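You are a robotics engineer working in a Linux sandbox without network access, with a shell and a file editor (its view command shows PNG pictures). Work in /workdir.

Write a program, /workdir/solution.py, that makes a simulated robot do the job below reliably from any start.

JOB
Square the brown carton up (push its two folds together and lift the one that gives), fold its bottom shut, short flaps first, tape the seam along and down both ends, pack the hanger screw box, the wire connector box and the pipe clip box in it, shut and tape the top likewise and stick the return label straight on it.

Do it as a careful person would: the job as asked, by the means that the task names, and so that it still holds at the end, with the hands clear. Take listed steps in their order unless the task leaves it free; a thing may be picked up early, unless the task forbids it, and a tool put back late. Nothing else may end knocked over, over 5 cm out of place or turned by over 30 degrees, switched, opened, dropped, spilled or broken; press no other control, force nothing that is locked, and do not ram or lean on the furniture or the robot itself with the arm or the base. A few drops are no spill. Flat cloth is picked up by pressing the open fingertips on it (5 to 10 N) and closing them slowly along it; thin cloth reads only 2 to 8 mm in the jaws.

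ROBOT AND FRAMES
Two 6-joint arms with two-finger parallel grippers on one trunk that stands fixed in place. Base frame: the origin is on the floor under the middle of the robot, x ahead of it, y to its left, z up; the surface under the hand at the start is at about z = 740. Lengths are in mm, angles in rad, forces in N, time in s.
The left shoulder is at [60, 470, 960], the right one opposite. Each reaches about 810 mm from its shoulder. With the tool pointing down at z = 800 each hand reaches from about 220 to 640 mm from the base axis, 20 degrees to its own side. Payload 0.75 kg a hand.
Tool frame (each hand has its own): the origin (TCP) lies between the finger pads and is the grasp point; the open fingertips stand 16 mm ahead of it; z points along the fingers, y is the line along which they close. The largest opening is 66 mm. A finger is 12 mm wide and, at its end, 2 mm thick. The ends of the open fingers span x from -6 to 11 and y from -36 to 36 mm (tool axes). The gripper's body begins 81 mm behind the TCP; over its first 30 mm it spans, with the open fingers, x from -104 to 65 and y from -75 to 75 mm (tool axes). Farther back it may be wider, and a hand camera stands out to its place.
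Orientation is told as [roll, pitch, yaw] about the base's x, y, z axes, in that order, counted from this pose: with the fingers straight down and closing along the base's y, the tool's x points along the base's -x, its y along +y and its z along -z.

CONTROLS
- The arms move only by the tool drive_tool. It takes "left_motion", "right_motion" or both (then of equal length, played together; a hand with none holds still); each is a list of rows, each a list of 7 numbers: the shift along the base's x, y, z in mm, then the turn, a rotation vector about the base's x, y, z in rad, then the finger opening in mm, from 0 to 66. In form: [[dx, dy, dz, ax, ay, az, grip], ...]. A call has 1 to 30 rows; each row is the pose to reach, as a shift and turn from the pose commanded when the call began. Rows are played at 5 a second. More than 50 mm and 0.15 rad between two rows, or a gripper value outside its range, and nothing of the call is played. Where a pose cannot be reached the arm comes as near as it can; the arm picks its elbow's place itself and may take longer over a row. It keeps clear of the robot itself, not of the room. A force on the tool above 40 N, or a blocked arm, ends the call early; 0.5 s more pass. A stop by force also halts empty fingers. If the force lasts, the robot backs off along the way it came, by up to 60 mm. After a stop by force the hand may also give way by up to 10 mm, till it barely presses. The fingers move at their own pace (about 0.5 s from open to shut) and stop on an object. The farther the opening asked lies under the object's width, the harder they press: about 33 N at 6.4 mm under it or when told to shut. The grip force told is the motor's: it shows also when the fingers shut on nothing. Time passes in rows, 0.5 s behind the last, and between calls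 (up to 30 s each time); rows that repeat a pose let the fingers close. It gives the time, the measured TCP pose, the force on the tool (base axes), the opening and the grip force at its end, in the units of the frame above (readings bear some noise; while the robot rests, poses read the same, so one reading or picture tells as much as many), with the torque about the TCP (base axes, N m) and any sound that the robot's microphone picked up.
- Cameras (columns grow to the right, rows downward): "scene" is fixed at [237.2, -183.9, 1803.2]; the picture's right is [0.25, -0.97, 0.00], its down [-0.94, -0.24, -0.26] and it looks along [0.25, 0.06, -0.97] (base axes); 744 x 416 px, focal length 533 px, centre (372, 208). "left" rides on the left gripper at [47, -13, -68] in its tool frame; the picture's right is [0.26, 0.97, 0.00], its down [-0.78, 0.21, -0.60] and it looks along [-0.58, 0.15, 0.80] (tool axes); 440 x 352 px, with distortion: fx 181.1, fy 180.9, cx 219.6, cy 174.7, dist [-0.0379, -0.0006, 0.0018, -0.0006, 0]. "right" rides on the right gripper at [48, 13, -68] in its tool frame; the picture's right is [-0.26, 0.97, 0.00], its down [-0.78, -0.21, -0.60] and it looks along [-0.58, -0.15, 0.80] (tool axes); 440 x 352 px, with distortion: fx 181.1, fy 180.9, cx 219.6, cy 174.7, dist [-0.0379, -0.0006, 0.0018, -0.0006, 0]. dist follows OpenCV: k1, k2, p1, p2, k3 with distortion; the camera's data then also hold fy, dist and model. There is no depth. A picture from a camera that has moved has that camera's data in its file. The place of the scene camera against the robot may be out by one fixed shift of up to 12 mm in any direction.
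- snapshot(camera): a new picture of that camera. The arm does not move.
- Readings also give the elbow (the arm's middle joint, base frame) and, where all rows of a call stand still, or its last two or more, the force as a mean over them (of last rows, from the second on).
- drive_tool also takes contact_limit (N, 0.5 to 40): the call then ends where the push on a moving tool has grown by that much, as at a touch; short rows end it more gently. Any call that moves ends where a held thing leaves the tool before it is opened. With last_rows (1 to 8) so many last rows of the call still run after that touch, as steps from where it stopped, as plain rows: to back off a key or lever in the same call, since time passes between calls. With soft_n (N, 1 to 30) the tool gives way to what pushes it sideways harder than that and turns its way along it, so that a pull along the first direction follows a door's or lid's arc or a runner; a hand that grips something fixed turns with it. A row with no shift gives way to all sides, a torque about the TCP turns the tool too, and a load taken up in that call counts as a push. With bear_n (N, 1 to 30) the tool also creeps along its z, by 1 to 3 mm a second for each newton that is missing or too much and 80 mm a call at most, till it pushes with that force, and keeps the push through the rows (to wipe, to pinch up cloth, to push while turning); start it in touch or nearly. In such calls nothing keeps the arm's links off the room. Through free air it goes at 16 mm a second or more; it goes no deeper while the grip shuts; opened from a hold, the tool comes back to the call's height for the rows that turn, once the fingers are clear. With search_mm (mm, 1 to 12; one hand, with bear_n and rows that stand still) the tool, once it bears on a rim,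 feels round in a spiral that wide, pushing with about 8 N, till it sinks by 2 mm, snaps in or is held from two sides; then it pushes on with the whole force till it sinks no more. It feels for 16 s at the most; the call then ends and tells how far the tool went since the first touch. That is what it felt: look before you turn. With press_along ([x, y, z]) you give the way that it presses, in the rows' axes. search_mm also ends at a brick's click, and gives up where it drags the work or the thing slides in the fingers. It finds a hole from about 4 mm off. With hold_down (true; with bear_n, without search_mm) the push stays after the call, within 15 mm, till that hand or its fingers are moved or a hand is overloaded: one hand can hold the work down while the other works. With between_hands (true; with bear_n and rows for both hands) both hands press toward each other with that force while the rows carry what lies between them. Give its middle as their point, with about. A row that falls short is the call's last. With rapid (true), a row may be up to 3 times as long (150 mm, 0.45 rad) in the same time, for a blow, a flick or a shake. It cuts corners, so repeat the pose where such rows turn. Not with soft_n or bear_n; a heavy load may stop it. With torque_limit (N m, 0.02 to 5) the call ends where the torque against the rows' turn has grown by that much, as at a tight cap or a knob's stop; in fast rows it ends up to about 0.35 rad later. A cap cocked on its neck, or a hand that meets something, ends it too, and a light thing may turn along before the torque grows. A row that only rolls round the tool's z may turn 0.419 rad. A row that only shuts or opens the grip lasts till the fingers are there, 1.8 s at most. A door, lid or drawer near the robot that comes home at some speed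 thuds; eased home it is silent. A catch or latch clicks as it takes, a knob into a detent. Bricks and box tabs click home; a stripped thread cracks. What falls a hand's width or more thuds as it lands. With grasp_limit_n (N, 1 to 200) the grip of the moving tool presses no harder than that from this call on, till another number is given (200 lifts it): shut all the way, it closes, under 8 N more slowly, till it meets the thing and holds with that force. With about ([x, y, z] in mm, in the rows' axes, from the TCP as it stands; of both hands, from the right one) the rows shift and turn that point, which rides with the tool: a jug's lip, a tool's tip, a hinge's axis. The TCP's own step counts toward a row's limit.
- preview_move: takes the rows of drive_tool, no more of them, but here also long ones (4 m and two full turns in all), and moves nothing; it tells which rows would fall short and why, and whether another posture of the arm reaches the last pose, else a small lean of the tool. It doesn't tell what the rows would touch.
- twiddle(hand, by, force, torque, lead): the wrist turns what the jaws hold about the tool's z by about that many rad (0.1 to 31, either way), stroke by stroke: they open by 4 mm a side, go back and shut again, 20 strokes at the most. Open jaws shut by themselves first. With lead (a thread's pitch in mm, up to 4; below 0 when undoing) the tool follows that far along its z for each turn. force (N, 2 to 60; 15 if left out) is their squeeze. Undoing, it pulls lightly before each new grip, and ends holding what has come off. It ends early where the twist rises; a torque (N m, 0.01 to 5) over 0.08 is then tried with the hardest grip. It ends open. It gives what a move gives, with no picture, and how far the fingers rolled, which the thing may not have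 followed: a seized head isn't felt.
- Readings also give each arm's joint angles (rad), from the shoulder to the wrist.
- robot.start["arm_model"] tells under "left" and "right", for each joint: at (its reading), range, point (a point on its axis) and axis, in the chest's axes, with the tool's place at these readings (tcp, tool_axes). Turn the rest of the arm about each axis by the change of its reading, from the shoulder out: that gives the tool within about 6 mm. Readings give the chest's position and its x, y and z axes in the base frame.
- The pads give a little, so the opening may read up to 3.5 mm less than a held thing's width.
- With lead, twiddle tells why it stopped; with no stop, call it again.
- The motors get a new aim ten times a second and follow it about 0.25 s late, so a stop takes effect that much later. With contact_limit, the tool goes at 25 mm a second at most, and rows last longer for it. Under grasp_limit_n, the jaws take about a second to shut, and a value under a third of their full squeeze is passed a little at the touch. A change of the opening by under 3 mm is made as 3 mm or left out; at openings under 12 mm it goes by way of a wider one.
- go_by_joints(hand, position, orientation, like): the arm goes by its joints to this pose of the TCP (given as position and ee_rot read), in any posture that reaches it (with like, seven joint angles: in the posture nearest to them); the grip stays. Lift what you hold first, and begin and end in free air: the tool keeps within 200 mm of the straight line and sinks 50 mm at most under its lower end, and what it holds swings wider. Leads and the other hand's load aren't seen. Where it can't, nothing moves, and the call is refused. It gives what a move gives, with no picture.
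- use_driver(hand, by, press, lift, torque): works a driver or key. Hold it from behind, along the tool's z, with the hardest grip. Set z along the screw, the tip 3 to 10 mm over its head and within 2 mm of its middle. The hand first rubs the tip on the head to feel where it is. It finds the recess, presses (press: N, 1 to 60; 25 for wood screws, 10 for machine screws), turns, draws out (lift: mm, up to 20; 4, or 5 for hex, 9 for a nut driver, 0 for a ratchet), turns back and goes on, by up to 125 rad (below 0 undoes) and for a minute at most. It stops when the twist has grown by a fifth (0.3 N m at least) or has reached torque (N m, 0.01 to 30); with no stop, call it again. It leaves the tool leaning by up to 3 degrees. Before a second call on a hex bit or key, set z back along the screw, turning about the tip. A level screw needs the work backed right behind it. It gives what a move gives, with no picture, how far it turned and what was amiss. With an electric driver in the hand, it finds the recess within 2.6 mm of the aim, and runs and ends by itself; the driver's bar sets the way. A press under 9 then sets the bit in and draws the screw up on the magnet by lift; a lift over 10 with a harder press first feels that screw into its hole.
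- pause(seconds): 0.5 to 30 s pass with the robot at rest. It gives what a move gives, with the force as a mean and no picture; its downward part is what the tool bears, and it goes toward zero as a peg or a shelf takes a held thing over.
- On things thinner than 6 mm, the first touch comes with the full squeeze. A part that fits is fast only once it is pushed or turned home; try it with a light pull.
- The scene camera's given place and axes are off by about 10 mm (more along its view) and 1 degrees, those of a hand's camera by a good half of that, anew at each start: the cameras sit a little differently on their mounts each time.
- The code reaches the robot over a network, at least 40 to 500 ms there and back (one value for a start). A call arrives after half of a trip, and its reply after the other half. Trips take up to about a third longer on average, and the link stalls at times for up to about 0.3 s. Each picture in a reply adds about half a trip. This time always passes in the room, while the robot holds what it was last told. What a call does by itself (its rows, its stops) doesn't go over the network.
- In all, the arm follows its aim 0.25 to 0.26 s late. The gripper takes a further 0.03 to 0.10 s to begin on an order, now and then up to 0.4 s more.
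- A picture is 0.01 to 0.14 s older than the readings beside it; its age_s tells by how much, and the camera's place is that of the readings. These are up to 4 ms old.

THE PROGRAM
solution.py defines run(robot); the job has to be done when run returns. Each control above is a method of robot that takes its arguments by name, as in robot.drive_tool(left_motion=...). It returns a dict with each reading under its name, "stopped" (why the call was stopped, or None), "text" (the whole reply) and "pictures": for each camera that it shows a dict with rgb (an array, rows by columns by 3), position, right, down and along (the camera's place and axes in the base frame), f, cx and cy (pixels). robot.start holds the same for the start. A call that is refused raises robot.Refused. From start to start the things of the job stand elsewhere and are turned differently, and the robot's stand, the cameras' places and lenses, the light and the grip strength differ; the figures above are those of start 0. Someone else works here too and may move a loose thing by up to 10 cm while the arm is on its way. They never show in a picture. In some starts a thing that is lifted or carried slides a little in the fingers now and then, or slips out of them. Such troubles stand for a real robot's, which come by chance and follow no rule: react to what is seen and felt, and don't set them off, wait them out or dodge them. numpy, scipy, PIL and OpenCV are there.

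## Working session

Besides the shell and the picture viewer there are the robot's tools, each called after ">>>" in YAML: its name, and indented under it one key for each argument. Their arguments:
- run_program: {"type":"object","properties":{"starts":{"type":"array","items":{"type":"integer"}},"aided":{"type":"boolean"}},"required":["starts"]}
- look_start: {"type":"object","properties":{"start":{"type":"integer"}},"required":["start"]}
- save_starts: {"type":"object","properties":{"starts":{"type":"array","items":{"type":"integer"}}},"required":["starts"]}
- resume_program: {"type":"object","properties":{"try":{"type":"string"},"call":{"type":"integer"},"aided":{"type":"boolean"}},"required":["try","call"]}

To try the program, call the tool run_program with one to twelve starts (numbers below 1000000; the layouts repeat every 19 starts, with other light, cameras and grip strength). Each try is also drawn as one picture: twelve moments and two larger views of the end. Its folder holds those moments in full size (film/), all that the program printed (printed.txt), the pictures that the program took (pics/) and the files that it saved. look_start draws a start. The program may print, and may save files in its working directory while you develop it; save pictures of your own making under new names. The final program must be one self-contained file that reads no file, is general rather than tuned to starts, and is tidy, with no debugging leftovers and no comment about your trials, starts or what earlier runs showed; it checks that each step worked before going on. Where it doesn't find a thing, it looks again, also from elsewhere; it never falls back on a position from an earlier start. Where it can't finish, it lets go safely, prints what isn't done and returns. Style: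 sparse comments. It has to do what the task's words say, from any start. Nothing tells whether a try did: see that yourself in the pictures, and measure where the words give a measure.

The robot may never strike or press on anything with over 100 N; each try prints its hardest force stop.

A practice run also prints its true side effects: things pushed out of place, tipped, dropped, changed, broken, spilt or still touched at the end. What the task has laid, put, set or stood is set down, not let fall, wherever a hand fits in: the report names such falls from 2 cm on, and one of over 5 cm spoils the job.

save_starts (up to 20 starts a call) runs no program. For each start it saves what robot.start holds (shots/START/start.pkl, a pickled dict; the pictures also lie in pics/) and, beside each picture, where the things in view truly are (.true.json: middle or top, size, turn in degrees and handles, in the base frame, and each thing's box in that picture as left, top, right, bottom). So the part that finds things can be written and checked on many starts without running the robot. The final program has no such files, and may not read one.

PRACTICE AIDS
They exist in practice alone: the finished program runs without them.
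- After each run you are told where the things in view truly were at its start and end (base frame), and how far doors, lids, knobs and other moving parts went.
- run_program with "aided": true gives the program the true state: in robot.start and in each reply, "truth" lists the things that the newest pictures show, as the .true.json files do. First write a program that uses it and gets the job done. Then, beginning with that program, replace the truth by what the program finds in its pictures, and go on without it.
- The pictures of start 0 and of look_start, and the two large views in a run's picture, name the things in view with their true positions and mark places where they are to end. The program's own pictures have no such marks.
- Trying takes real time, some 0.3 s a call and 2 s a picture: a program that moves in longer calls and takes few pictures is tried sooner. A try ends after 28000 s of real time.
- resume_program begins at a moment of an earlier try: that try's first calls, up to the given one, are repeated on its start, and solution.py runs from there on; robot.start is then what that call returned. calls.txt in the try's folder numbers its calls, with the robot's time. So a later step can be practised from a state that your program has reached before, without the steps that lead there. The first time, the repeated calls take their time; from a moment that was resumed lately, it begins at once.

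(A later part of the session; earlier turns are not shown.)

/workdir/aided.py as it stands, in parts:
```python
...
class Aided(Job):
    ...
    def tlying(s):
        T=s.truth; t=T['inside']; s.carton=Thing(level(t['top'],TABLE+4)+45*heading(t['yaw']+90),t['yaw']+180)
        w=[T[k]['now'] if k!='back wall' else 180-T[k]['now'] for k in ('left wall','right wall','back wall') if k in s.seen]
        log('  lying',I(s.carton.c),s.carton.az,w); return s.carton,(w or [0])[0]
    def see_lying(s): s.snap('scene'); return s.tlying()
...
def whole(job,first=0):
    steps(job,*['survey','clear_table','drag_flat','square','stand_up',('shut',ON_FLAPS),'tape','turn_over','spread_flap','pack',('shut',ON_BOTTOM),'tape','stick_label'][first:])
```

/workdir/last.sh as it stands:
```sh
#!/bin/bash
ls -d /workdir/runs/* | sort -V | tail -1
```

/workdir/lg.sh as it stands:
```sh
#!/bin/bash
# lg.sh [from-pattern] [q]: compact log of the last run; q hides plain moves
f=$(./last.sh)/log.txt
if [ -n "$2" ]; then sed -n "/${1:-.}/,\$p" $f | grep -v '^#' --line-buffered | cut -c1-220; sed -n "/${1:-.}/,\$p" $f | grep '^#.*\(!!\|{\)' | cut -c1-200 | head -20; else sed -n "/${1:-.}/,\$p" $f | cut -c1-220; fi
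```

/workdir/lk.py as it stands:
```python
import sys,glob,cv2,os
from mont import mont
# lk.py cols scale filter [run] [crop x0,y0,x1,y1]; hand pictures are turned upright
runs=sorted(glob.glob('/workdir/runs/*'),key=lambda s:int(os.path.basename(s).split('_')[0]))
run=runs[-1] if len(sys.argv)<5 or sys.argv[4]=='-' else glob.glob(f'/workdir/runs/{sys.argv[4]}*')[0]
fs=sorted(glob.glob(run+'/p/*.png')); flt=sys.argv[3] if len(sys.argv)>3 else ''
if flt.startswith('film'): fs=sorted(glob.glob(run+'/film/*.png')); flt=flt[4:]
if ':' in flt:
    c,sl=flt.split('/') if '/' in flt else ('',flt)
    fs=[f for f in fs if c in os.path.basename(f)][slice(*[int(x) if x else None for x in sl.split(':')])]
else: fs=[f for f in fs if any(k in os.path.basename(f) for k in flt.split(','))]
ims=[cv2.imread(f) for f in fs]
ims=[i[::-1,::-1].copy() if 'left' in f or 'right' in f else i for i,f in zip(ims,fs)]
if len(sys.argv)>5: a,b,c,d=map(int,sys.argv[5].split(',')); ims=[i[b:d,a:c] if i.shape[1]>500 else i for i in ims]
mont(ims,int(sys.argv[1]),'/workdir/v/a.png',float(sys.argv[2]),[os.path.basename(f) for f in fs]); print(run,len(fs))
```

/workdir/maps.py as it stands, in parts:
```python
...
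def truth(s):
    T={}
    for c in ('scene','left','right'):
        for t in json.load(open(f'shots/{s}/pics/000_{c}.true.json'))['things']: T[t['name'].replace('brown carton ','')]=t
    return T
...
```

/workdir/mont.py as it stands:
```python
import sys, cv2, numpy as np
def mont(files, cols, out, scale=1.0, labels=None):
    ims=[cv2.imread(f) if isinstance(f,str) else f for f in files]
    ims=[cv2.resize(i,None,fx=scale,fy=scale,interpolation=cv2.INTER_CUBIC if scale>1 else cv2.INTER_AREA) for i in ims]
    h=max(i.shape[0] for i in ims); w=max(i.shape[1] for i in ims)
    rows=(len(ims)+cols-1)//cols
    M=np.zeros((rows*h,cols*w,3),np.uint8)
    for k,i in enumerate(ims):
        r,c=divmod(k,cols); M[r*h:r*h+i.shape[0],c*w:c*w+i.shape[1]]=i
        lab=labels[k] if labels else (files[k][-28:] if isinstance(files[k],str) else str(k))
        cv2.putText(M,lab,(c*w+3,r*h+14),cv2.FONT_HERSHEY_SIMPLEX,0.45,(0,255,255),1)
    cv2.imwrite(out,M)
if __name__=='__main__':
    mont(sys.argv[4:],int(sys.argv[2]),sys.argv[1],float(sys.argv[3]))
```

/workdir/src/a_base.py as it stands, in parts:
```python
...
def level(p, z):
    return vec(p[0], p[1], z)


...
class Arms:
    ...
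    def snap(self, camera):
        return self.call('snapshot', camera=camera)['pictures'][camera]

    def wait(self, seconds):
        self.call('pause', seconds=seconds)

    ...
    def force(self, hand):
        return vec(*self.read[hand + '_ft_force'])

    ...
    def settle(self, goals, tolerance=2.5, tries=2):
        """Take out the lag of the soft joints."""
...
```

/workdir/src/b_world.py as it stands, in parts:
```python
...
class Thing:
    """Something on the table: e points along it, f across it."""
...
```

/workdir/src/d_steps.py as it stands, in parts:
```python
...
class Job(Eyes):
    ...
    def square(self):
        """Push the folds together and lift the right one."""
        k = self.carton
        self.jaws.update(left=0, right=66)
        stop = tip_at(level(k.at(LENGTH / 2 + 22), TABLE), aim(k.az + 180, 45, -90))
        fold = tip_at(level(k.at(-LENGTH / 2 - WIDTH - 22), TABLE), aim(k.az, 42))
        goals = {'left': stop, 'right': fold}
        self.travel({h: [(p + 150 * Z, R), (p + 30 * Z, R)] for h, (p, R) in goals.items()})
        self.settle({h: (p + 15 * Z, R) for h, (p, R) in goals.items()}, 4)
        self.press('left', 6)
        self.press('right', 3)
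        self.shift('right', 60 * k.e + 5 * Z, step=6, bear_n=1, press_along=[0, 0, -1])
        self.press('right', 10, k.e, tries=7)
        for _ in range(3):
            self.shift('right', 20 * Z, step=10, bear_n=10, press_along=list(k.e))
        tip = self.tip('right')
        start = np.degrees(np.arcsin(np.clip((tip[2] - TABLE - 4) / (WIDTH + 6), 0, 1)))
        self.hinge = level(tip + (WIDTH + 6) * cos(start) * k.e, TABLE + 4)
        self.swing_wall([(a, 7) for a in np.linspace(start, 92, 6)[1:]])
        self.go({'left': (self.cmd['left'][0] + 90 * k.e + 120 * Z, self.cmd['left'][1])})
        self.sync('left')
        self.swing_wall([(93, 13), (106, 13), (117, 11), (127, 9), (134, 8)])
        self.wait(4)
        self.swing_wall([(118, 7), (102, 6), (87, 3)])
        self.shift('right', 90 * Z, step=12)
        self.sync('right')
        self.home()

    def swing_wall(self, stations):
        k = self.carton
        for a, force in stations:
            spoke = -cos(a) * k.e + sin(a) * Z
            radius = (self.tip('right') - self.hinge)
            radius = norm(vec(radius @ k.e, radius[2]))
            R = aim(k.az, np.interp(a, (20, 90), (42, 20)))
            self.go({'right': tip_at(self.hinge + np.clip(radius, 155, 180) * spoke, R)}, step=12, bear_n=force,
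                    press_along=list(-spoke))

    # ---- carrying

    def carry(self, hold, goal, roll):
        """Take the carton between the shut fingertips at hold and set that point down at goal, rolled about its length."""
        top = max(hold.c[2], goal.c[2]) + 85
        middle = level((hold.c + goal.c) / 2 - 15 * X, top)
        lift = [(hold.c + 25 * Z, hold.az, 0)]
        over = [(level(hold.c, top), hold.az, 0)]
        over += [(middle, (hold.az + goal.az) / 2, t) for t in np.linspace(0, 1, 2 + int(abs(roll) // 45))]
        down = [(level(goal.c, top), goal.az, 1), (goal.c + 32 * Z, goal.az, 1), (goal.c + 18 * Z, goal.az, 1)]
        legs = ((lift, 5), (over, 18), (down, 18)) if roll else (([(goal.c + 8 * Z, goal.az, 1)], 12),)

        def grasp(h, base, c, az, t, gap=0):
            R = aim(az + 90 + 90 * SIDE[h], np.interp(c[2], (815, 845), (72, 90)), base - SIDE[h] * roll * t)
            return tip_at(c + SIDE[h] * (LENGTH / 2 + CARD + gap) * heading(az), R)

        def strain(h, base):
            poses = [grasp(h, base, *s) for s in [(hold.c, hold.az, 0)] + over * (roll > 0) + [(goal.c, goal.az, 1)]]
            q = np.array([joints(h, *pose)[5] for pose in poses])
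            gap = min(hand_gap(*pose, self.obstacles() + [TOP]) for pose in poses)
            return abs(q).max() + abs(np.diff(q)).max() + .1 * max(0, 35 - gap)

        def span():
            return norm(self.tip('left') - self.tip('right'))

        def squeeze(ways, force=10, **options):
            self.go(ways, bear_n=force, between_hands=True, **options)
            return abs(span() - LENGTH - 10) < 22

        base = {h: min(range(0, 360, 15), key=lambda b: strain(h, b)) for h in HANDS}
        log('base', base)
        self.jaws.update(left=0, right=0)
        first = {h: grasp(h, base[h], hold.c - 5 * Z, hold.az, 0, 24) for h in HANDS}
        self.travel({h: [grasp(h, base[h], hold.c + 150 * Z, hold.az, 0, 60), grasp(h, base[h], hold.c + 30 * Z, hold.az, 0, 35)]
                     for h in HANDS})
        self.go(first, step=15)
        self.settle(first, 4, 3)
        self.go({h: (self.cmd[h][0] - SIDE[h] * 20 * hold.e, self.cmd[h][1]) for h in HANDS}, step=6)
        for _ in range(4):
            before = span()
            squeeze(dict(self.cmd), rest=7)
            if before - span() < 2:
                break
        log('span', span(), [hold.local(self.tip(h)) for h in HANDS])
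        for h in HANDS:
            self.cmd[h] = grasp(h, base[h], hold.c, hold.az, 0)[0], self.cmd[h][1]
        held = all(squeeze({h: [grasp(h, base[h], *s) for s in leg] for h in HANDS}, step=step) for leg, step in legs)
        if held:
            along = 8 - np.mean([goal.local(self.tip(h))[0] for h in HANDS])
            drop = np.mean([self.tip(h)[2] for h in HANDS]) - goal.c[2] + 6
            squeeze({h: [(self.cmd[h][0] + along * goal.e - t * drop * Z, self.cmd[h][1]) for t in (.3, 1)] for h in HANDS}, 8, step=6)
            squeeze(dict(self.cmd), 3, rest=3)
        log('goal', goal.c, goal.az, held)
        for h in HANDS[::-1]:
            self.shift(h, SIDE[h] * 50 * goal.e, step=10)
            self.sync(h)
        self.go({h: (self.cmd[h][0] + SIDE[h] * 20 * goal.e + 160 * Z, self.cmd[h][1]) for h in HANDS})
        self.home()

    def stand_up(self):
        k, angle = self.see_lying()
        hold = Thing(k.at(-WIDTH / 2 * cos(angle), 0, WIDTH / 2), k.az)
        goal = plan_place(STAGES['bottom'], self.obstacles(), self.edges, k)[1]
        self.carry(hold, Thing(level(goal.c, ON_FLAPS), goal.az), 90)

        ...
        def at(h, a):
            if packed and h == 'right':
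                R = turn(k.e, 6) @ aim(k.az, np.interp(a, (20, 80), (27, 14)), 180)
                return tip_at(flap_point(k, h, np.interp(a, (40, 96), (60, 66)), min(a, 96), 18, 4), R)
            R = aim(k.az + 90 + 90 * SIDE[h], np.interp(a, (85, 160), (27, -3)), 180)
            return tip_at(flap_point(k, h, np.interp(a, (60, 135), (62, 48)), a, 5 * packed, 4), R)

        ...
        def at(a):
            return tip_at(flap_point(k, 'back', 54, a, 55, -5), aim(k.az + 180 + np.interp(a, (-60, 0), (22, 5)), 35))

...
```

View /workdir/v/a.png

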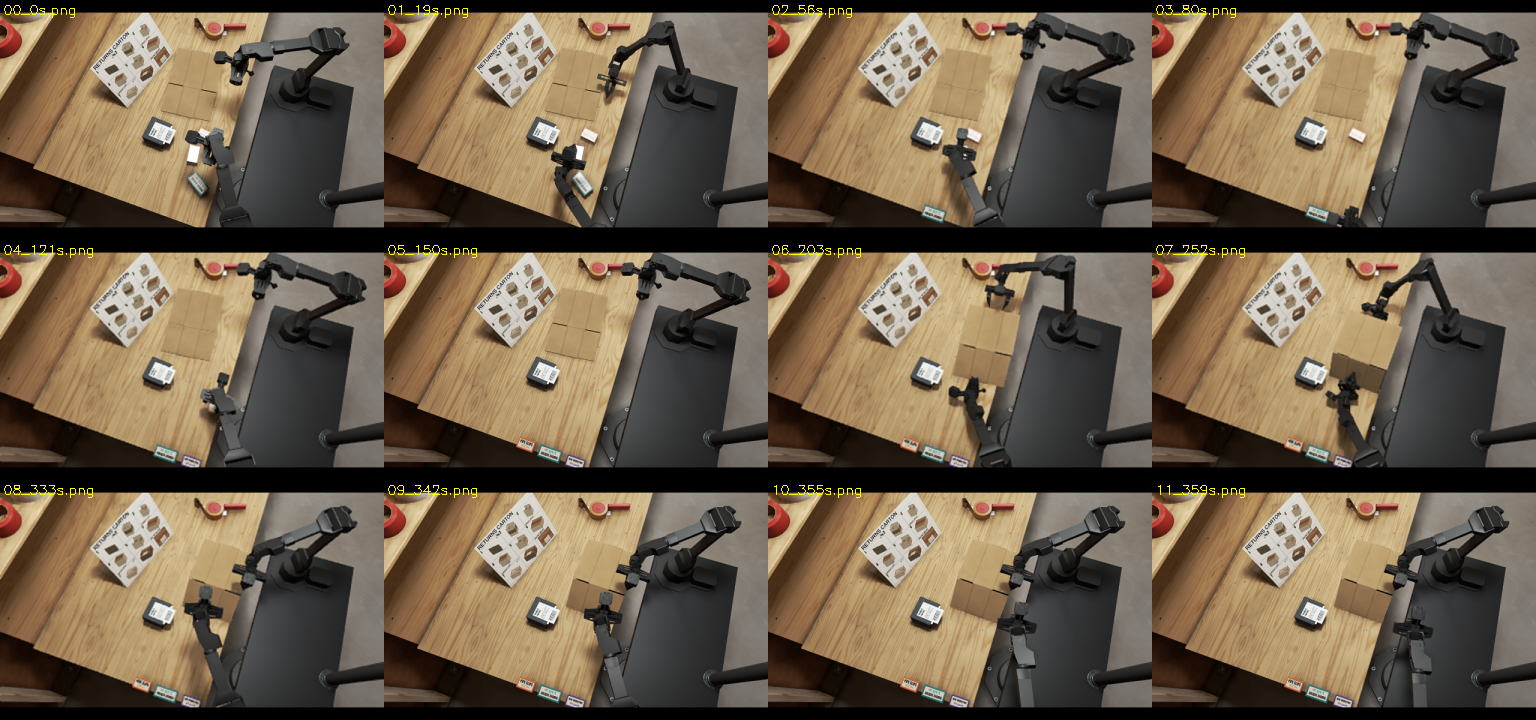

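```bash
cd /workdir && grep -n " 23[5-8]\.[0-9] s" runs/098_start3/calls.txt; ls runs/098_start3/st_*; cat > cfg.py <<'E'
exec(open('/workdir/aided.py').read())
def main(job):
    go=job.go
    def spy(ways,**o):
        r=go(ways,**o)
        if o.get('between_hands'):
            job.snap('scene'); job.tlying(); job.snap('left'); job.snap('right')
            if job.n>40: raise Failed
        return r
    job.n=0; job.go=spy
    try: job.stand_up()
    finally: del job.go
E
```

```text
119:119 236.1 s go_by_joints
120:120 237.3 s go_by_joints
121:121 237.6 s snapshot
runs/098_start3/st_0_0.0_351_346.pkl
runs/098_start3/st_120_237.3_292_291.pkl
runs/098_start3/st_138_273.4_291_291.pkl
runs/098_start3/st_14_25.6_293_291.pkl
runs/098_start3/st_163_315.5_292_291.pkl
runs/098_start3/st_193_359.2_186_275.pkl
runs/098_start3/st_78_150.0_295_290.pkl
runs/098_start3/st_88_169.4_292_291.pkl
```

>>> resume_program:
  try: "098_start3"
  call: 120
  aided: true

```text
start 3: the program ran to its end; ended at 282 s after 33 calls; force stops 1, the hardest at 40 N; side effects: none; picture: runs/099_start3/film.png
truly, at the start (base frame, mm): hanger screw box middle [370.0, 111.0, 760.0], turned -33.0 degrees; brown carton inside top [516.0, -328.0, 828.0], turned -84.0 degrees; wire connector box middle [438.0, -18.0, 760.0], turned 97.0 degrees; pipe clip box middle [412.0, -131.0, 758.0], turned -9.0 degrees; return label middle [615.0, -61.0, 815.0], turned -94.0 degrees; brown carton left bottom flap middle [467.0, -297.0, 749.0], turned to 0.0 degrees (shut 90.0, open 0.0); brown carton front bottom flap middle [467.0, -333.0, 742.0], turned to 0.0 degrees (shut 90.0, open 0.0); brown carton back bottom flap middle [484.0, -502.0, 752.0], turned to 0.0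 degrees (shut 90.0, open 0.0); brown carton left wall middle [557.0, -288.0, 749.0], turned to 2.0 degrees (shut 90.0, open 0.0); label feeder middle [641.0, -63.0, 777.0], turned -94.0 degrees; brown carton back wall middle [578.0, -492.0, 752.0], turned to 178.0 degrees (shut 90.0, open 0.0); brown carton left top flap middle [646.0, -279.0, 749.0], turned to 0.0 degrees (shut 90.0, open 0.0); brown carton front top flap middle [654.0, -314.0, 742.0], turned to 0.0 degrees (shut 90.0, open 0.0); brown carton back top flap middle [671.0, -483.0, 752.0], turned to 0.0 degrees (shut 90.0, open 0.0)
truly, at the end (base frame, mm): hanger screw box middle [470.0, 289.0, 760.0], turned 1.0 degrees; wire connector box middle [346.0, 288.0, 760.0], turned -179.0 degrees; pipe clip box middle [589.0, 286.0, 758.0], turned 180.0 degrees; return label middle [615.0, -61.0, 815.0], turned -94.0 degrees; brown carton back bottom flap middle [312.0, -385.0, 883.0], turned to 0.2 degrees (shut 90.0, open 0.0); brown carton back wall middle [406.0, -388.0, 883.0], turned to 125.9 degrees (shut 90.0, open 0.0); brown carton right bottom flap middle [314.0, -457.0, 811.0], turned to -0.0 degrees (shut 90.0, open 0.0); brown carton back top flap middle [500.0, -390.0, 883.0], turned to 0.2 degrees (shut 90.0, open 0.0); brown carton left bottom flap middle [320.0, -214.0, 814.0], turned to 0.0 degrees (shut 90.0, open 0.0); brown carton left wall middle [410.0, -216.0, 814.0], turned to 54.1 degrees (shut 90.0, open 0.0); brown carton front bottom flap middle [314.0, -286.0, 742.0], turned to 0.3 degrees (shut 90.0, open 0.0); brown carton left top flap middle [500.0, -218.0, 814.0], turned to 0.0 degrees (shut 90.0, open 0.0); brown carton front top flap middle [502.0, -290.0, 742.0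], turned to 0.3 degrees (shut 90.0, open 0.0)
truly, parts that move: brown carton left bottom flap turns from 90 (shut) to 0 (open) degrees: 0 at the start, 0 to 0 on the way, 0 at the end; brown carton front bottom flap turns from 90 (shut) to 0 (open) degrees: 0 at the start, 0 to 0.5 on the way, 0.3 at the end; brown carton back bottom flap turns from 90 (shut) to 0 (open) degrees: 0 at the start, 0 to 0.2 on the way, 0.2 at the end; brown carton left wall turns from 90 (shut) to 0 (open) degrees: 2 at the start, 2 to 135 on the way, 54.1 at the end; brown carton back wall turns from 90 (shut) to 0 (open) degrees: 178 at the start, 45 to 178 on the way, 125.9 at the end; brown carton left top flap turns from 90 (shut) to 0 (open) degrees: 0 at the start, 0 to 0 on the way, 0 at the end; brown carton front top flap turns from 90 (shut) to 0 (open) degrees: 0 at the start, 0 to 0.5 on the way, 0.3 at the end; brown carton back top flap turns from 90 (shut) to 0 (open) degrees: 0 at the start, 0 to 0.2 on the way, 0.2 at the end
```

```bash
cd /workdir && ./lg.sh | cut -c1-170 | head -50; python3 lk.py 3 .8 1:13
```

```text
  lying (402,-248,744) 91.0 [91.5, 91.5]
base {'left': 240, 'right': 120}
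#2 L(399,-66,849) lag(0,-5,10) F(-5,5,6) g0 R(403,-421,857) lag(2,0,2) F(-5,2,4) g0
#3 L(397,-78,818) lag(2,-4,10) F(-8,9,5) g0 R(402,-410,820) lag(3,0,8) F(5,-3,-7) g0
#4 L(398,-81,819) lag(4,-6,19) F(-6,6,0) g0 R(404,-410,825) lag(4,-0,10) F(2,-2,-7) g0
#5 L(399,-82,821) lag(4,-6,25) F(-2,3,-2) g0 R(404,-409,828) lag(5,-0,10) F(0,-1,-7) g0
#6 L(398,-83,824) lag(5,-6,29) F(-2,2,-4) g0 R(405,-410,829) lag(5,-0,9) F(4,-2,-7) g0
#7 L(401,-105,843) lag(2,-4,10) F(-10,11,6) g0 R(406,-391,829) lag(4,1,9) F(7,-3,-7) g0
#8 L(421,-113,837) lag(-17,4,16) F(-10,18,6) g0 R(408,-383,829) lag(1,-7,8) F(5,-10,-9) g0 bear10
  lying (416,-203,744) 87.0 [63.7, 63.7]
#12 L(414,-125,837) lag(-11,16,16) F(-8,13,6) g0 R(406,-368,830) lag(3,-22,8) F(5,-5,-8) g0 bear10
  lying (410,-181,744) 86.0 [44.1, 44.1, 44.099999999999994]
#16 L(415,-148,840) lag(-12,39,13) F(-9,17,8) g0 R(406,-347,832) lag(3,-43,6) F(6,-6,-8) g0 bear10
  lying (416,-176,744) 85.0 [32.9, 32.9, 32.900000000000006]
#20 L(413,-170,837) lag(-10,62,16) F(-9,15,7) g0 R(406,-324,833) lag(3,-65,5) F(6,-4,-8) g0 bear10
  lying (416,-171,744) 85.0 [19.7, 19.7, 19.69999999999999]
span 123.4 [array([60. , 12.8,  4.8]), array([-62.9,   2.6,   0.2])]
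#24 L(410,-183,850) lag(-10,77,4) F(-2,5,4) g0 R(405,-309,856) lag(-1,-77,-2) F(-3,-2,3) g0 bear10 {'left hand out of reach, approached as far as the arm can': 'row 4 (ro
  lying (418,-171,744) 85.0 [17.8, 17.8, 17.80000000000001]
goal [395. -60. 875.] 90 False
#28 R(404,-353,856) lag(1,-5,-0) F(-5,2,4) g0
#29 L(401,-137,832) lag(9,4,17) F(12,-15,-10) g0
#30 L(404,-122,994) lag(-2,6,-2) F(9,-10,-5) g0 R(406,-374,1008) lag(-2,0,9) F(0,0,-5) g0
#31 L(296,465,1116) lag(-6,5,-26) F(7,-1,5) g0 R(292,-473,1087) lag(-2,3,3) F(2,1,-3) g0
== end @call 33 pics 29 clock 282 real 56
/workdir/runs/099_start3 12
```

View /workdir/v/a.png

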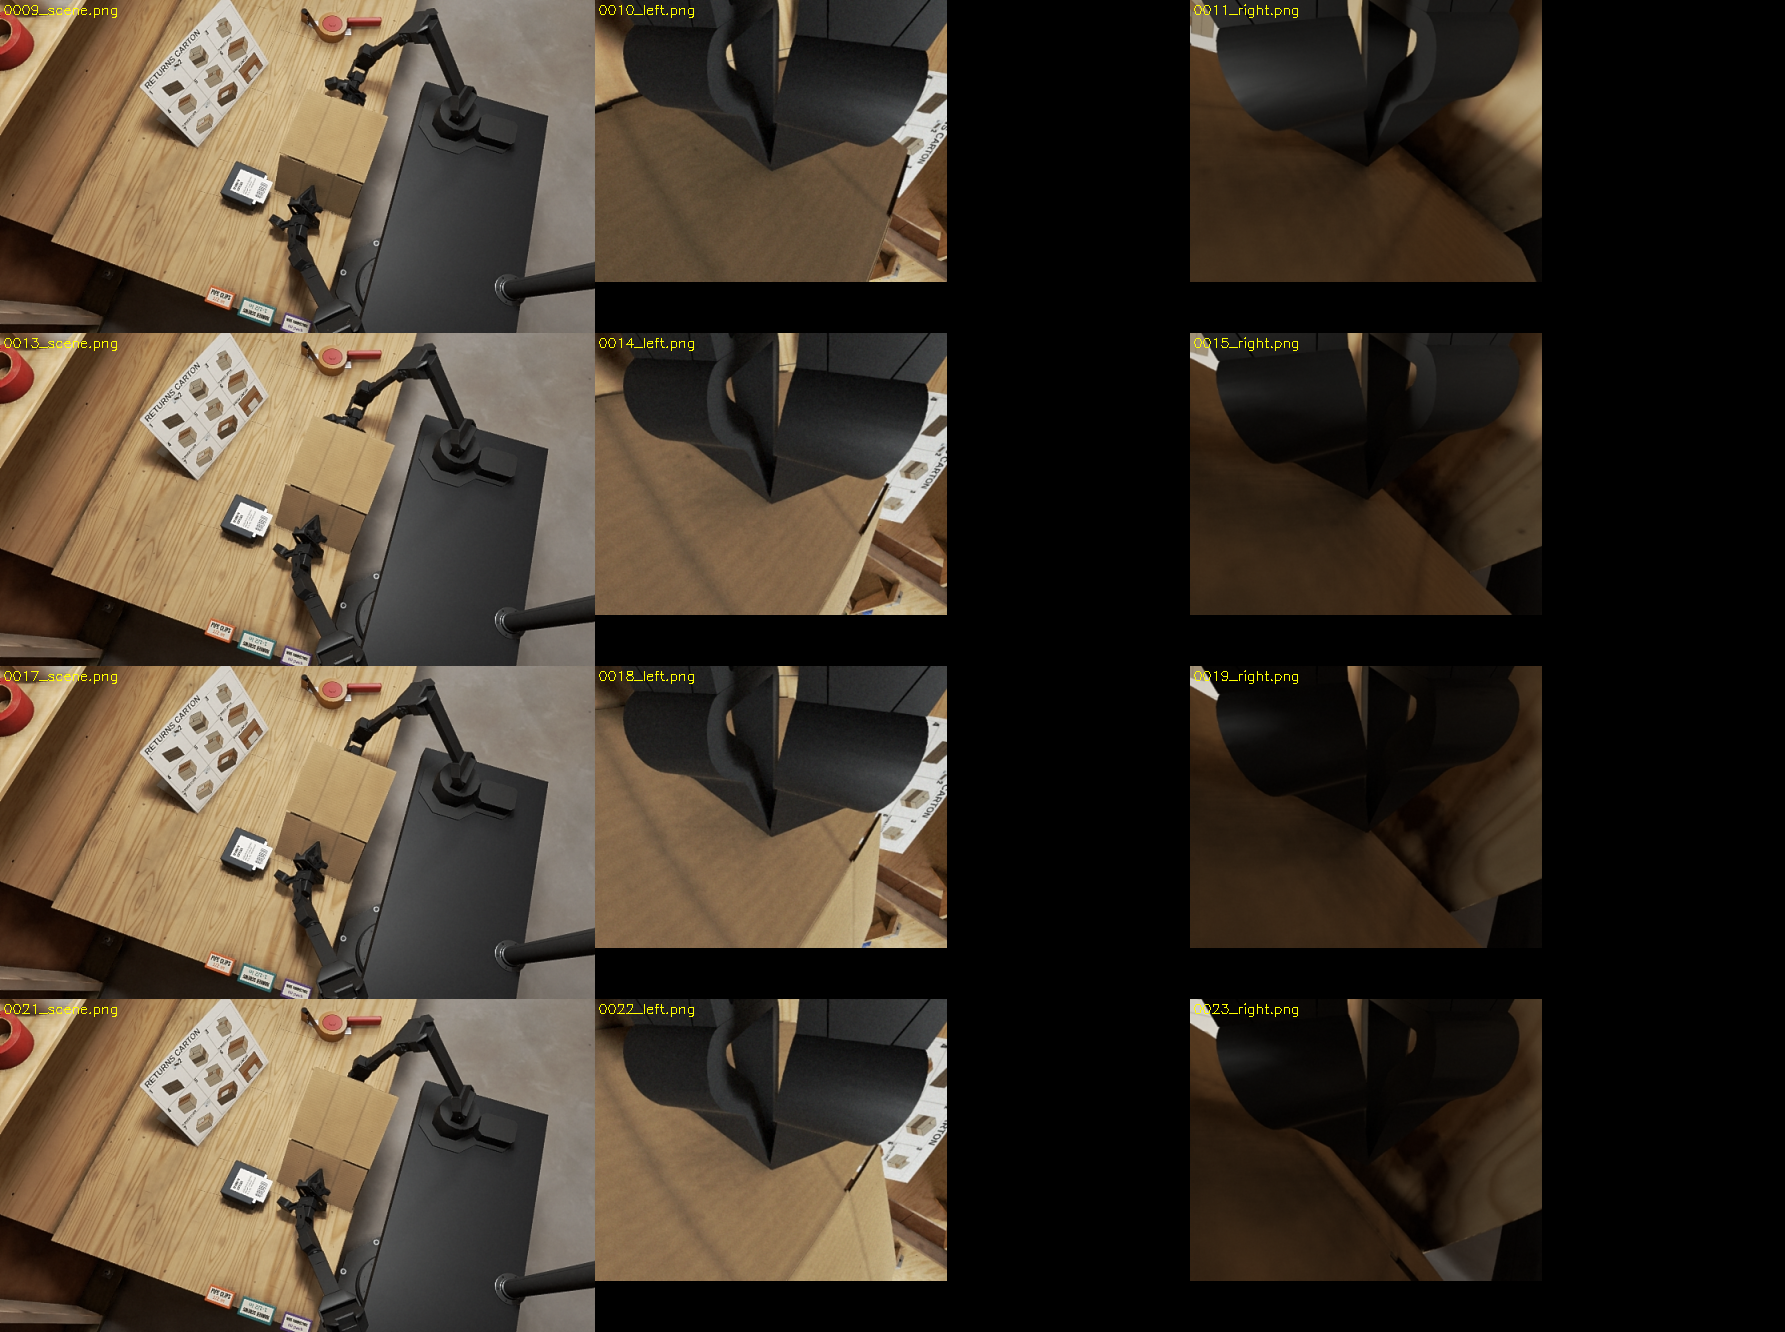

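```bash
cd /workdir && python3 - <<'E'
s=open('src/d_steps.py').read()
s=s.replace('''"""Take the carton between the shut fingertips at hold and set that point down at goal, rolled about its length."""
''','''"""Take the carton between the fingertips at hold and set that point down at goal, rolled about its length."""
        # The open tube would shear between two points, so open fingers keep its walls square.
        loose = roll == 90
''')
s=s.replace("base = {h: min(range(0, 360, 15), key=lambda b: strain(h, b)) for h in HANDS}","base = {h: min((b for b in range(0, 360, 15) if abs(sin(b)) > .8 * loose - .1), key=lambda b: strain(h, b)) for h in HANDS}")
s=s.replace('''        self.jaws.update(left=0, right=0)
        first = {h: grasp(h, base[h], hold.c - 5 * Z, hold.az, 0, 24) for h in HANDS}''','''        self.jaws.update(left=60 * loose, right=60 * loose)
        first = {h: grasp(h, base[h], hold.c - 5 * Z * (not loose), hold.az, 0, 24 + 6 * loose) for h in HANDS}''')
s=s.replace("        self.settle(first, 4, 3)\n        self.go({h: (self.cmd[h][0] - SIDE[h] * 20","        self.settle(first, 5)\n        self.go({h: (self.cmd[h][0] - SIDE[h] * 20")
s=s.replace('''        hold = Thing(k.at(-WIDTH / 2 * cos(angle), 0, WIDTH / 2), k.az)''','''        hold = Thing(k.at(-103 / np.tan(np.radians(angle)), 0, 103), k.az)''')
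s=s.replace("self.carry(hold, Thing(level(goal.c, ON_FLAPS), goal.az), 90)","self.carry(hold, Thing(level(goal.at(0, 18), ON_FLAPS), goal.az), 90)")
s=s.replace("self.swing_wall([(93, 13), (106, 13), (117, 11), (127, 9), (134, 8)])\n        self.wait(4)","self.swing_wall([(93, 13), (106, 13), (116, 11), (122, 9), (127, 8), (131, 8)])\n        self.wait(2)")
s=s.replace('''                    press_along=list(-spoke))
''','''                    press_along=list(-spoke))
            if a > 120 and self.force('right') @ (sin(a) * k.e + cos(a) * Z) < -12:
                break
''')
open('src/d_steps.py','w').write(s)
s=open('aided.py').read()
s=s.replace("        log('  lying',I(s.carton.c),s.carton.az,w)","""        if not w:
            s.snap('left'); s.snap('right'); w=[s.truth[k]['now'] if k!='back wall' else 180-s.truth[k]['now'] for k in ('left wall','right wall','back wall') if k in s.seen] or [80]
        log('  lying',I(s.carton.c),s.carton.az,w)""")
open('aided.py','w').write(s)
open('cfg.py','w').write('''exec(open('/workdir/aided.py').read())
def main(job):
    job.watch=0
    whole(job)
''')
s=open('src/d_steps.py').read()
s=s.replace("        log('goal', goal.c, goal.az, held)\n","        log('goal', goal.c, goal.az, held); assert held\n")
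open('src/d_steps.py','w').write(s)
E
python3 - <<'E'
import numpy as np
for F,a in (((-6,-10,21),127),((0,-1,8),117)):
    print(np.dot(F,[0,np.sin(np.radians(a)),np.cos(np.radians(a))]))
E
```

```text
-20.624470586665943
-4.522930522104741
```

>>> run_program:
  starts: [1,3,10]
  aided: true

```text
start 1: the program ran to its end; ended at 186 s after 104 calls; force stops 0; side effects: rt carton right is still touched; rt carton left is still touched; picture: runs/100_start1/film.png
truly, at the start (base frame, mm): hanger screw box middle [340.0, 88.0, 760.0], turned 122.0 degrees; brown carton inside top [413.0, -145.0, 828.0], turned -105.0 degrees; wire connector box middle [513.0, 234.0, 760.0], turned -6.0 degrees; pipe clip box middle [499.0, 110.0, 758.0], turned -128.0 degrees; return label middle [615.0, 89.0, 815.0], turned -76.0 degrees; brown carton front bottom flap middle [365.0, -132.0, 742.0], turned to 0.0 degrees (shut 90.0, open 0.0); brown carton left bottom flap middle [378.0, -99.0, 749.0], turned to 0.0 degrees (shut 90.0, open 0.0); brown carton back bottom flap middle [322.0, -296.0, 752.0], turned to 0.0 degrees (shut 90.0, open 0.0); brown carton left wall middle [465.0, -122.0, 749.0], turned to 2.0 degrees (shut 90.0, open 0.0); brown carton back wall middle [413.0, -320.0, 752.0], turned to 178.0 degrees (shut 90.0, open 0.0); label feeder middle [640.0, 95.0, 777.0], turned -76.0 degrees; brown carton left top flap middle [552.0, -145.0, 749.0], turned to 0.0 degrees (shut 90.0, open 0.0); brown carton front top flap middle [547.0, -180.0, 742.0], turned to 0.0 degrees (shut 90.0, open 0.0); brown carton back top flap middle [504.0, -344.0, 752.0], turned to 0.0 degrees (shut 90.0, open 0.0)
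truly, at the end (base frame, mm): brown carton middle [383.0, 102.0, 780.0], turned -93.0 degrees; hanger screw box middle [347.0, 339.0, 760.0], turned 179.0 degrees; brown carton inside top [339.0, 131.0, 862.0], turned -93.0 degrees; wire connector box middle [513.0, 234.0, 760.0], turned -6.0 degrees; pipe clip box middle [468.0, 339.0, 758.0], turned 0.0 degrees; return label middle [615.0, 89.0, 815.0], turned -76.0 degrees; brown carton right wall middle [373.0, -92.0, 847.0], turned to 2.0 degrees (shut 90.0, open 0.0); brown carton back wall middle [375.0, -56.0, 843.0], turned to 178.0 degrees (shut 90.0, open 0.0); brown carton back top flap middle [468.0, -61.0, 843.0], turned to 0.0 degrees (shut 90.0, open 0.0); brown carton back bottom flap middle [281.0, -52.0, 842.0], turned to 0.3 degrees (shut 90.0, open 0.0); brown carton left wall middle [384.0, 137.0, 775.0], turned to 2.0 degrees (shut 90.0, open 0.0); brown carton front top flap middle [476.0, 97.0, 780.0], turned to 0.1 degrees (shut 90.0, open 0.0); brown carton front bottom flap middle [289.0, 106.0, 780.0], turned to 0.3 degrees (shut 90.0, open 0.0); brown carton left top flap middle [474.0, 132.0, 775.0], turned to 0.0 degrees (shut 90.0, open 0.0); brown carton left bottom flap middle [295.0, 142.0, 775.0], turned to -0.0 degrees (shut 90.0, open 0.0); label feeder middle [640.0, 95.0, 777.0], turned -76.0 degrees
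truly, parts that move: brown carton front bottom flap turns from 90 (shut) to 0 (open) degrees: 0 at the start, 0 to 0.9 on the way, 0.3 at the end; brown carton left bottom flap turns from 90 (shut) to 0 (open) degrees: 0 at the start, 0 to 0 on the way, -0 at the end; brown carton back bottom flap turns from 90 (shut) to 0 (open) degrees: 0 at the start, 0 to 0.3 on the way, 0.3 at the end; brown carton left wall turns from 90 (shut) to 0 (open) degrees: 2 at the start, 2 to 112.9 on the way, 2 at the end; brown carton back wall turns from 90 (shut) to 0 (open) degrees: 178 at the start, 67.1 to 178 on the way, 178 at the end; brown carton left top flap turns from 90 (shut) to 0 (open) degrees: 0 at the start, 0 to 0 on the way, 0 at the end; brown carton front top flap turns from 90 (shut) to 0 (open) degrees: 0 at the start, 0 to 0.1 on the way, 0.1 at the end; brown carton back top flap turns from 90 (shut) to 0 (open) degrees: 0 at the start, 0 to 0 on the way, 0 at the end

start 3: the program ran to its end; ended at 414 s after 213 calls; force stops 0; side effects: rt carton front bottom is still touched; picture: runs/100_start3/film.png
truly, at the start (base frame, mm): hanger screw box middle [370.0, 111.0, 760.0], turned -33.0 degrees; brown carton inside top [516.0, -328.0, 828.0], turned -84.0 degrees; wire connector box middle [438.0, -18.0, 760.0], turned 97.0 degrees; pipe clip box middle [412.0, -131.0, 758.0], turned -9.0 degrees; return label middle [615.0, -61.0, 815.0], turned -94.0 degrees; brown carton left bottom flap middle [467.0, -297.0, 749.0], turned to 0.0 degrees (shut 90.0, open 0.0); brown carton front bottom flap middle [467.0, -333.0, 742.0], turned to 0.0 degrees (shut 90.0, open 0.0); brown carton back bottom flap middle [484.0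, -502.0, 752.0], turned to 0.0 degrees (shut 90.0, open 0.0); brown carton left wall middle [557.0, -288.0, 749.0], turned to 2.0 degrees (shut 90.0, open 0.0); label feeder middle [641.0, -63.0, 777.0], turned -94.0 degrees; brown carton back wall middle [578.0, -492.0, 752.0], turned to 178.0 degrees (shut 90.0, open 0.0); brown carton left top flap middle [646.0, -279.0, 749.0], turned to 0.0 degrees (shut 90.0, open 0.0); brown carton front top flap middle [654.0, -314.0, 742.0], turned to 0.0 degrees (shut 90.0, open 0.0); brown carton back top flap middle [671.0, -483.0, 752.0], turned to 0.0 degrees (shut 90.0, open 0.0)
truly, at the end (base frame, mm): brown carton middle [320.0, -55.0, 876.0], turned -89.0 degrees; hanger screw box middle [468.0, 287.0, 760.0], turned 0.0 degrees; brown carton inside top [405.0, -54.0, 923.0], turned -89.0 degrees; wire connector box middle [345.0, 292.0, 760.0], turned -179.0 degrees; pipe clip box middle [584.0, 287.0, 758.0], turned -180.0 degrees; return label middle [615.0, -61.0, 815.0], turned -94.0 degrees; brown carton front bottom flap middle [317.0, -55.0, 970.0], turned to -0.2 degrees (shut 90.0, open 0.0); brown carton left bottom flap middle [403.0, 21.0, 921.0], turned to 95.1 degrees (shut 90.0, open 0.0); brown carton left wall middle [406.0, 64.0, 878.0], turned to 87.7 degrees (shut 90.0, open 0.0); brown carton back bottom flap middle [467.0, -60.0, 966.0], turned to 34.2 degrees (shut 90.0, open 0.0); brown carton right bottom flap middle [408.0, -136.0, 920.0], turned to 96.3 degrees (shut 90.0, open 0.0); brown carton back wall middle [493.0, -60.0, 880.0], turned to 92.3 degrees (shut 90.0, open 0.0); brown carton left top flap middle [408.0, 64.0, 788.0], turned to 0.0 degrees (shut 90.0, open 0.0);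 brown carton front top flap middle [325.0, -55.0, 783.0], turned to 3.7 degrees (shut 90.0, open 0.0); brown carton back top flap middle [495.0, -60.0, 787.0], turned to 1.0 degrees (shut 90.0, open 0.0); label feeder middle [641.0, -63.0, 777.0], turned -94.0 degrees
truly, parts that move: brown carton left bottom flap turns from 90 (shut) to 0 (open) degrees: 0 at the start, 0 to 161 on the way, 95.1 at the end; brown carton front bottom flap turns from 90 (shut) to 0 (open) degrees: 0 at the start, -1.4 to 6.5 on the way, -0.2 at the end; brown carton back bottom flap turns from 90 (shut) to 0 (open) degrees: 0 at the start, -0.8 to 69.2 on the way, 34.2 at the end; brown carton left wall turns from 90 (shut) to 0 (open) degrees: 2 at the start, 2 to 135 on the way, 87.7 at the end; brown carton back wall turns from 90 (shut) to 0 (open) degrees: 178 at the start, 45 to 178 on the way, 92.3 at the end; brown carton left top flap turns from 90 (shut) to 0 (open) degrees: 0 at the start, 0 to 0 on the way, 0 at the end; brown carton front top flap turns from 90 (shut) to 0 (open) degrees: 0 at the start, -1.6 to 10.7 on the way, 3.7 at the end; brown carton back top flap turns from 90 (shut) to 0 (open) degrees: 0 at the start, -0.4 to 1 on the way, 1 at the end

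start 10: the program ran to its end; ended at 951 s after 501 calls; force stops 1, the hardest at 42 N; side effects: rt carton back top is still touched; picture: runs/100_start10/film.png
truly, at the start (base frame, mm): hanger screw box middle [381.0, 8.0, 760.0], turned 58.0 degrees; brown carton inside top [511.0, -248.0, 828.0], turned -95.0 degrees; wire connector box middle [390.0, 151.0, 760.0], turned 118.0 degrees; pipe clip box middle [364.0, -146.0, 758.0], turned -3.0 degrees; return label middle [576.0, 27.0, 815.0], turned -110.0 degrees; brown carton back bottom flap middle [448.0, -414.0, 752.0], turned to 0.0 degrees (shut 90.0, open 0.0); brown carton back wall middle [542.0, -421.0, 752.0], turned to 178.0 degrees (shut 90.0, open 0.0); brown carton front bottom flap middle [462.0, -244.0, 742.0], turned to 0.0 degrees (shut 90.0, open 0.0); brown carton left bottom flap middle [469.0, -210.0, 749.0], turned to 0.0 degrees (shut 90.0, open 0.0); brown carton left wall middle [559.0, -217.0, 749.0], turned to 2.0 degrees (shut 90.0, open 0.0); brown carton back top flap middle [635.0, -429.0, 752.0], turned to 0.0 degrees (shut 90.0, open 0.0); label feeder middle [600.0, 18.0, 777.0], turned -110.0 degrees; brown carton front top flap middle [649.0, -260.0, 742.0], turned to 0.0 degrees (shut 90.0, open 0.0); brown carton left top flap middle [648.0, -224.0, 749.0], turned to 0.0 degrees (shut 90.0, open 0.0); red tape gun middle [512.0, -641.0, 769.0], turned 27.0 degrees; leaflet middle [859.0, -377.0, 873.0], turned -109.0 degrees
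truly, at the end (base frame, mm): brown carton middle [514.0, -30.0, 792.0], turned -112.0 degrees; hanger screw box middle [421.0, -38.0, 807.0], turned 67.0 degrees; pipe clip box middle [443.0, 12.0, 764.0], turned 68.0 degrees; return label middle [587.0, 23.0, 829.0], turned -109.0 degrees; brown carton back top flap middle [392.0, 18.0, 843.0], turned to 89.9 degrees (shut 90.0, open 0.0); brown carton back wall middle [352.0, 34.0, 792.0], turned to 90.2 degrees (shut 90.0, open 0.0); brown carton left top flap middle [462.0, 76.0, 833.0], turned to 98.2 degrees (shut 90.0, open 0.0); brown carton right top flap middle [404.0, -71.0, 839.0], turned to 89.7 degrees (shut 90.0, open 0.0); brown carton left wall middle [478.0, 115.0, 792.0], turned to 89.8 degrees (shut 90.0, open 0.0); brown carton left bottom flap middle [462.0, 75.0, 745.0], turned to 89.7 degrees (shut 90.0, open 0.0); brown carton front bottom flap middle [473.0, -14.0, 742.0], turned to 90.0 degrees (shut 90.0, open 0.0); brown carton right bottom flap middle [404.0, -71.0, 745.0], turned to 89.7 degrees (shut 90.0, open 0.0); brown carton front top flap middle [529.0, -36.0, 883.0], turned to -23.4 degrees (shut 90.0, open 0.0); label feeder middle [600.0, 18.0, 777.0], turned -110.0 degrees
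truly, parts that move: brown carton back bottom flap turns from 90 (shut) to 0 (open) degrees: 0 at the start, 0 to 91.3 on the way, 90 at the end; brown carton back wall turns from 90 (shut) to 0 (open) degrees: 178 at the start, 45 to 178 on the way, 90.2 at the end; brown carton front bottom flap turns from 90 (shut) to 0 (open) degrees: 0 at the start, -8.5 to 91.3 on the way, 90 at the end; brown carton left bottom flap turns from 90 (shut) to 0 (open) degrees: 0 at the start, 0 to 162.5 on the way, 89.7 at the end; brown carton left wall turns from 90 (shut) to 0 (open) degrees: 2 at the start, 2 to 135 on the way, 89.8 at the end; brown carton back top flap turns from 90 (shut) to 0 (open) degrees: 0 at the start, -6.7 to 90.6 on the way, 89.9 at the end; brown carton front top flap turns from 90 (shut) to 0 (open) degrees: 0 at the start, -44.8 to 9.9 on the way, -23.4 at the end; brown carton left top flap turns from 90 (shut) to 0 (open) degrees: 0 at the start, 0 to 162.6 on the way, 98.2 at the end
```

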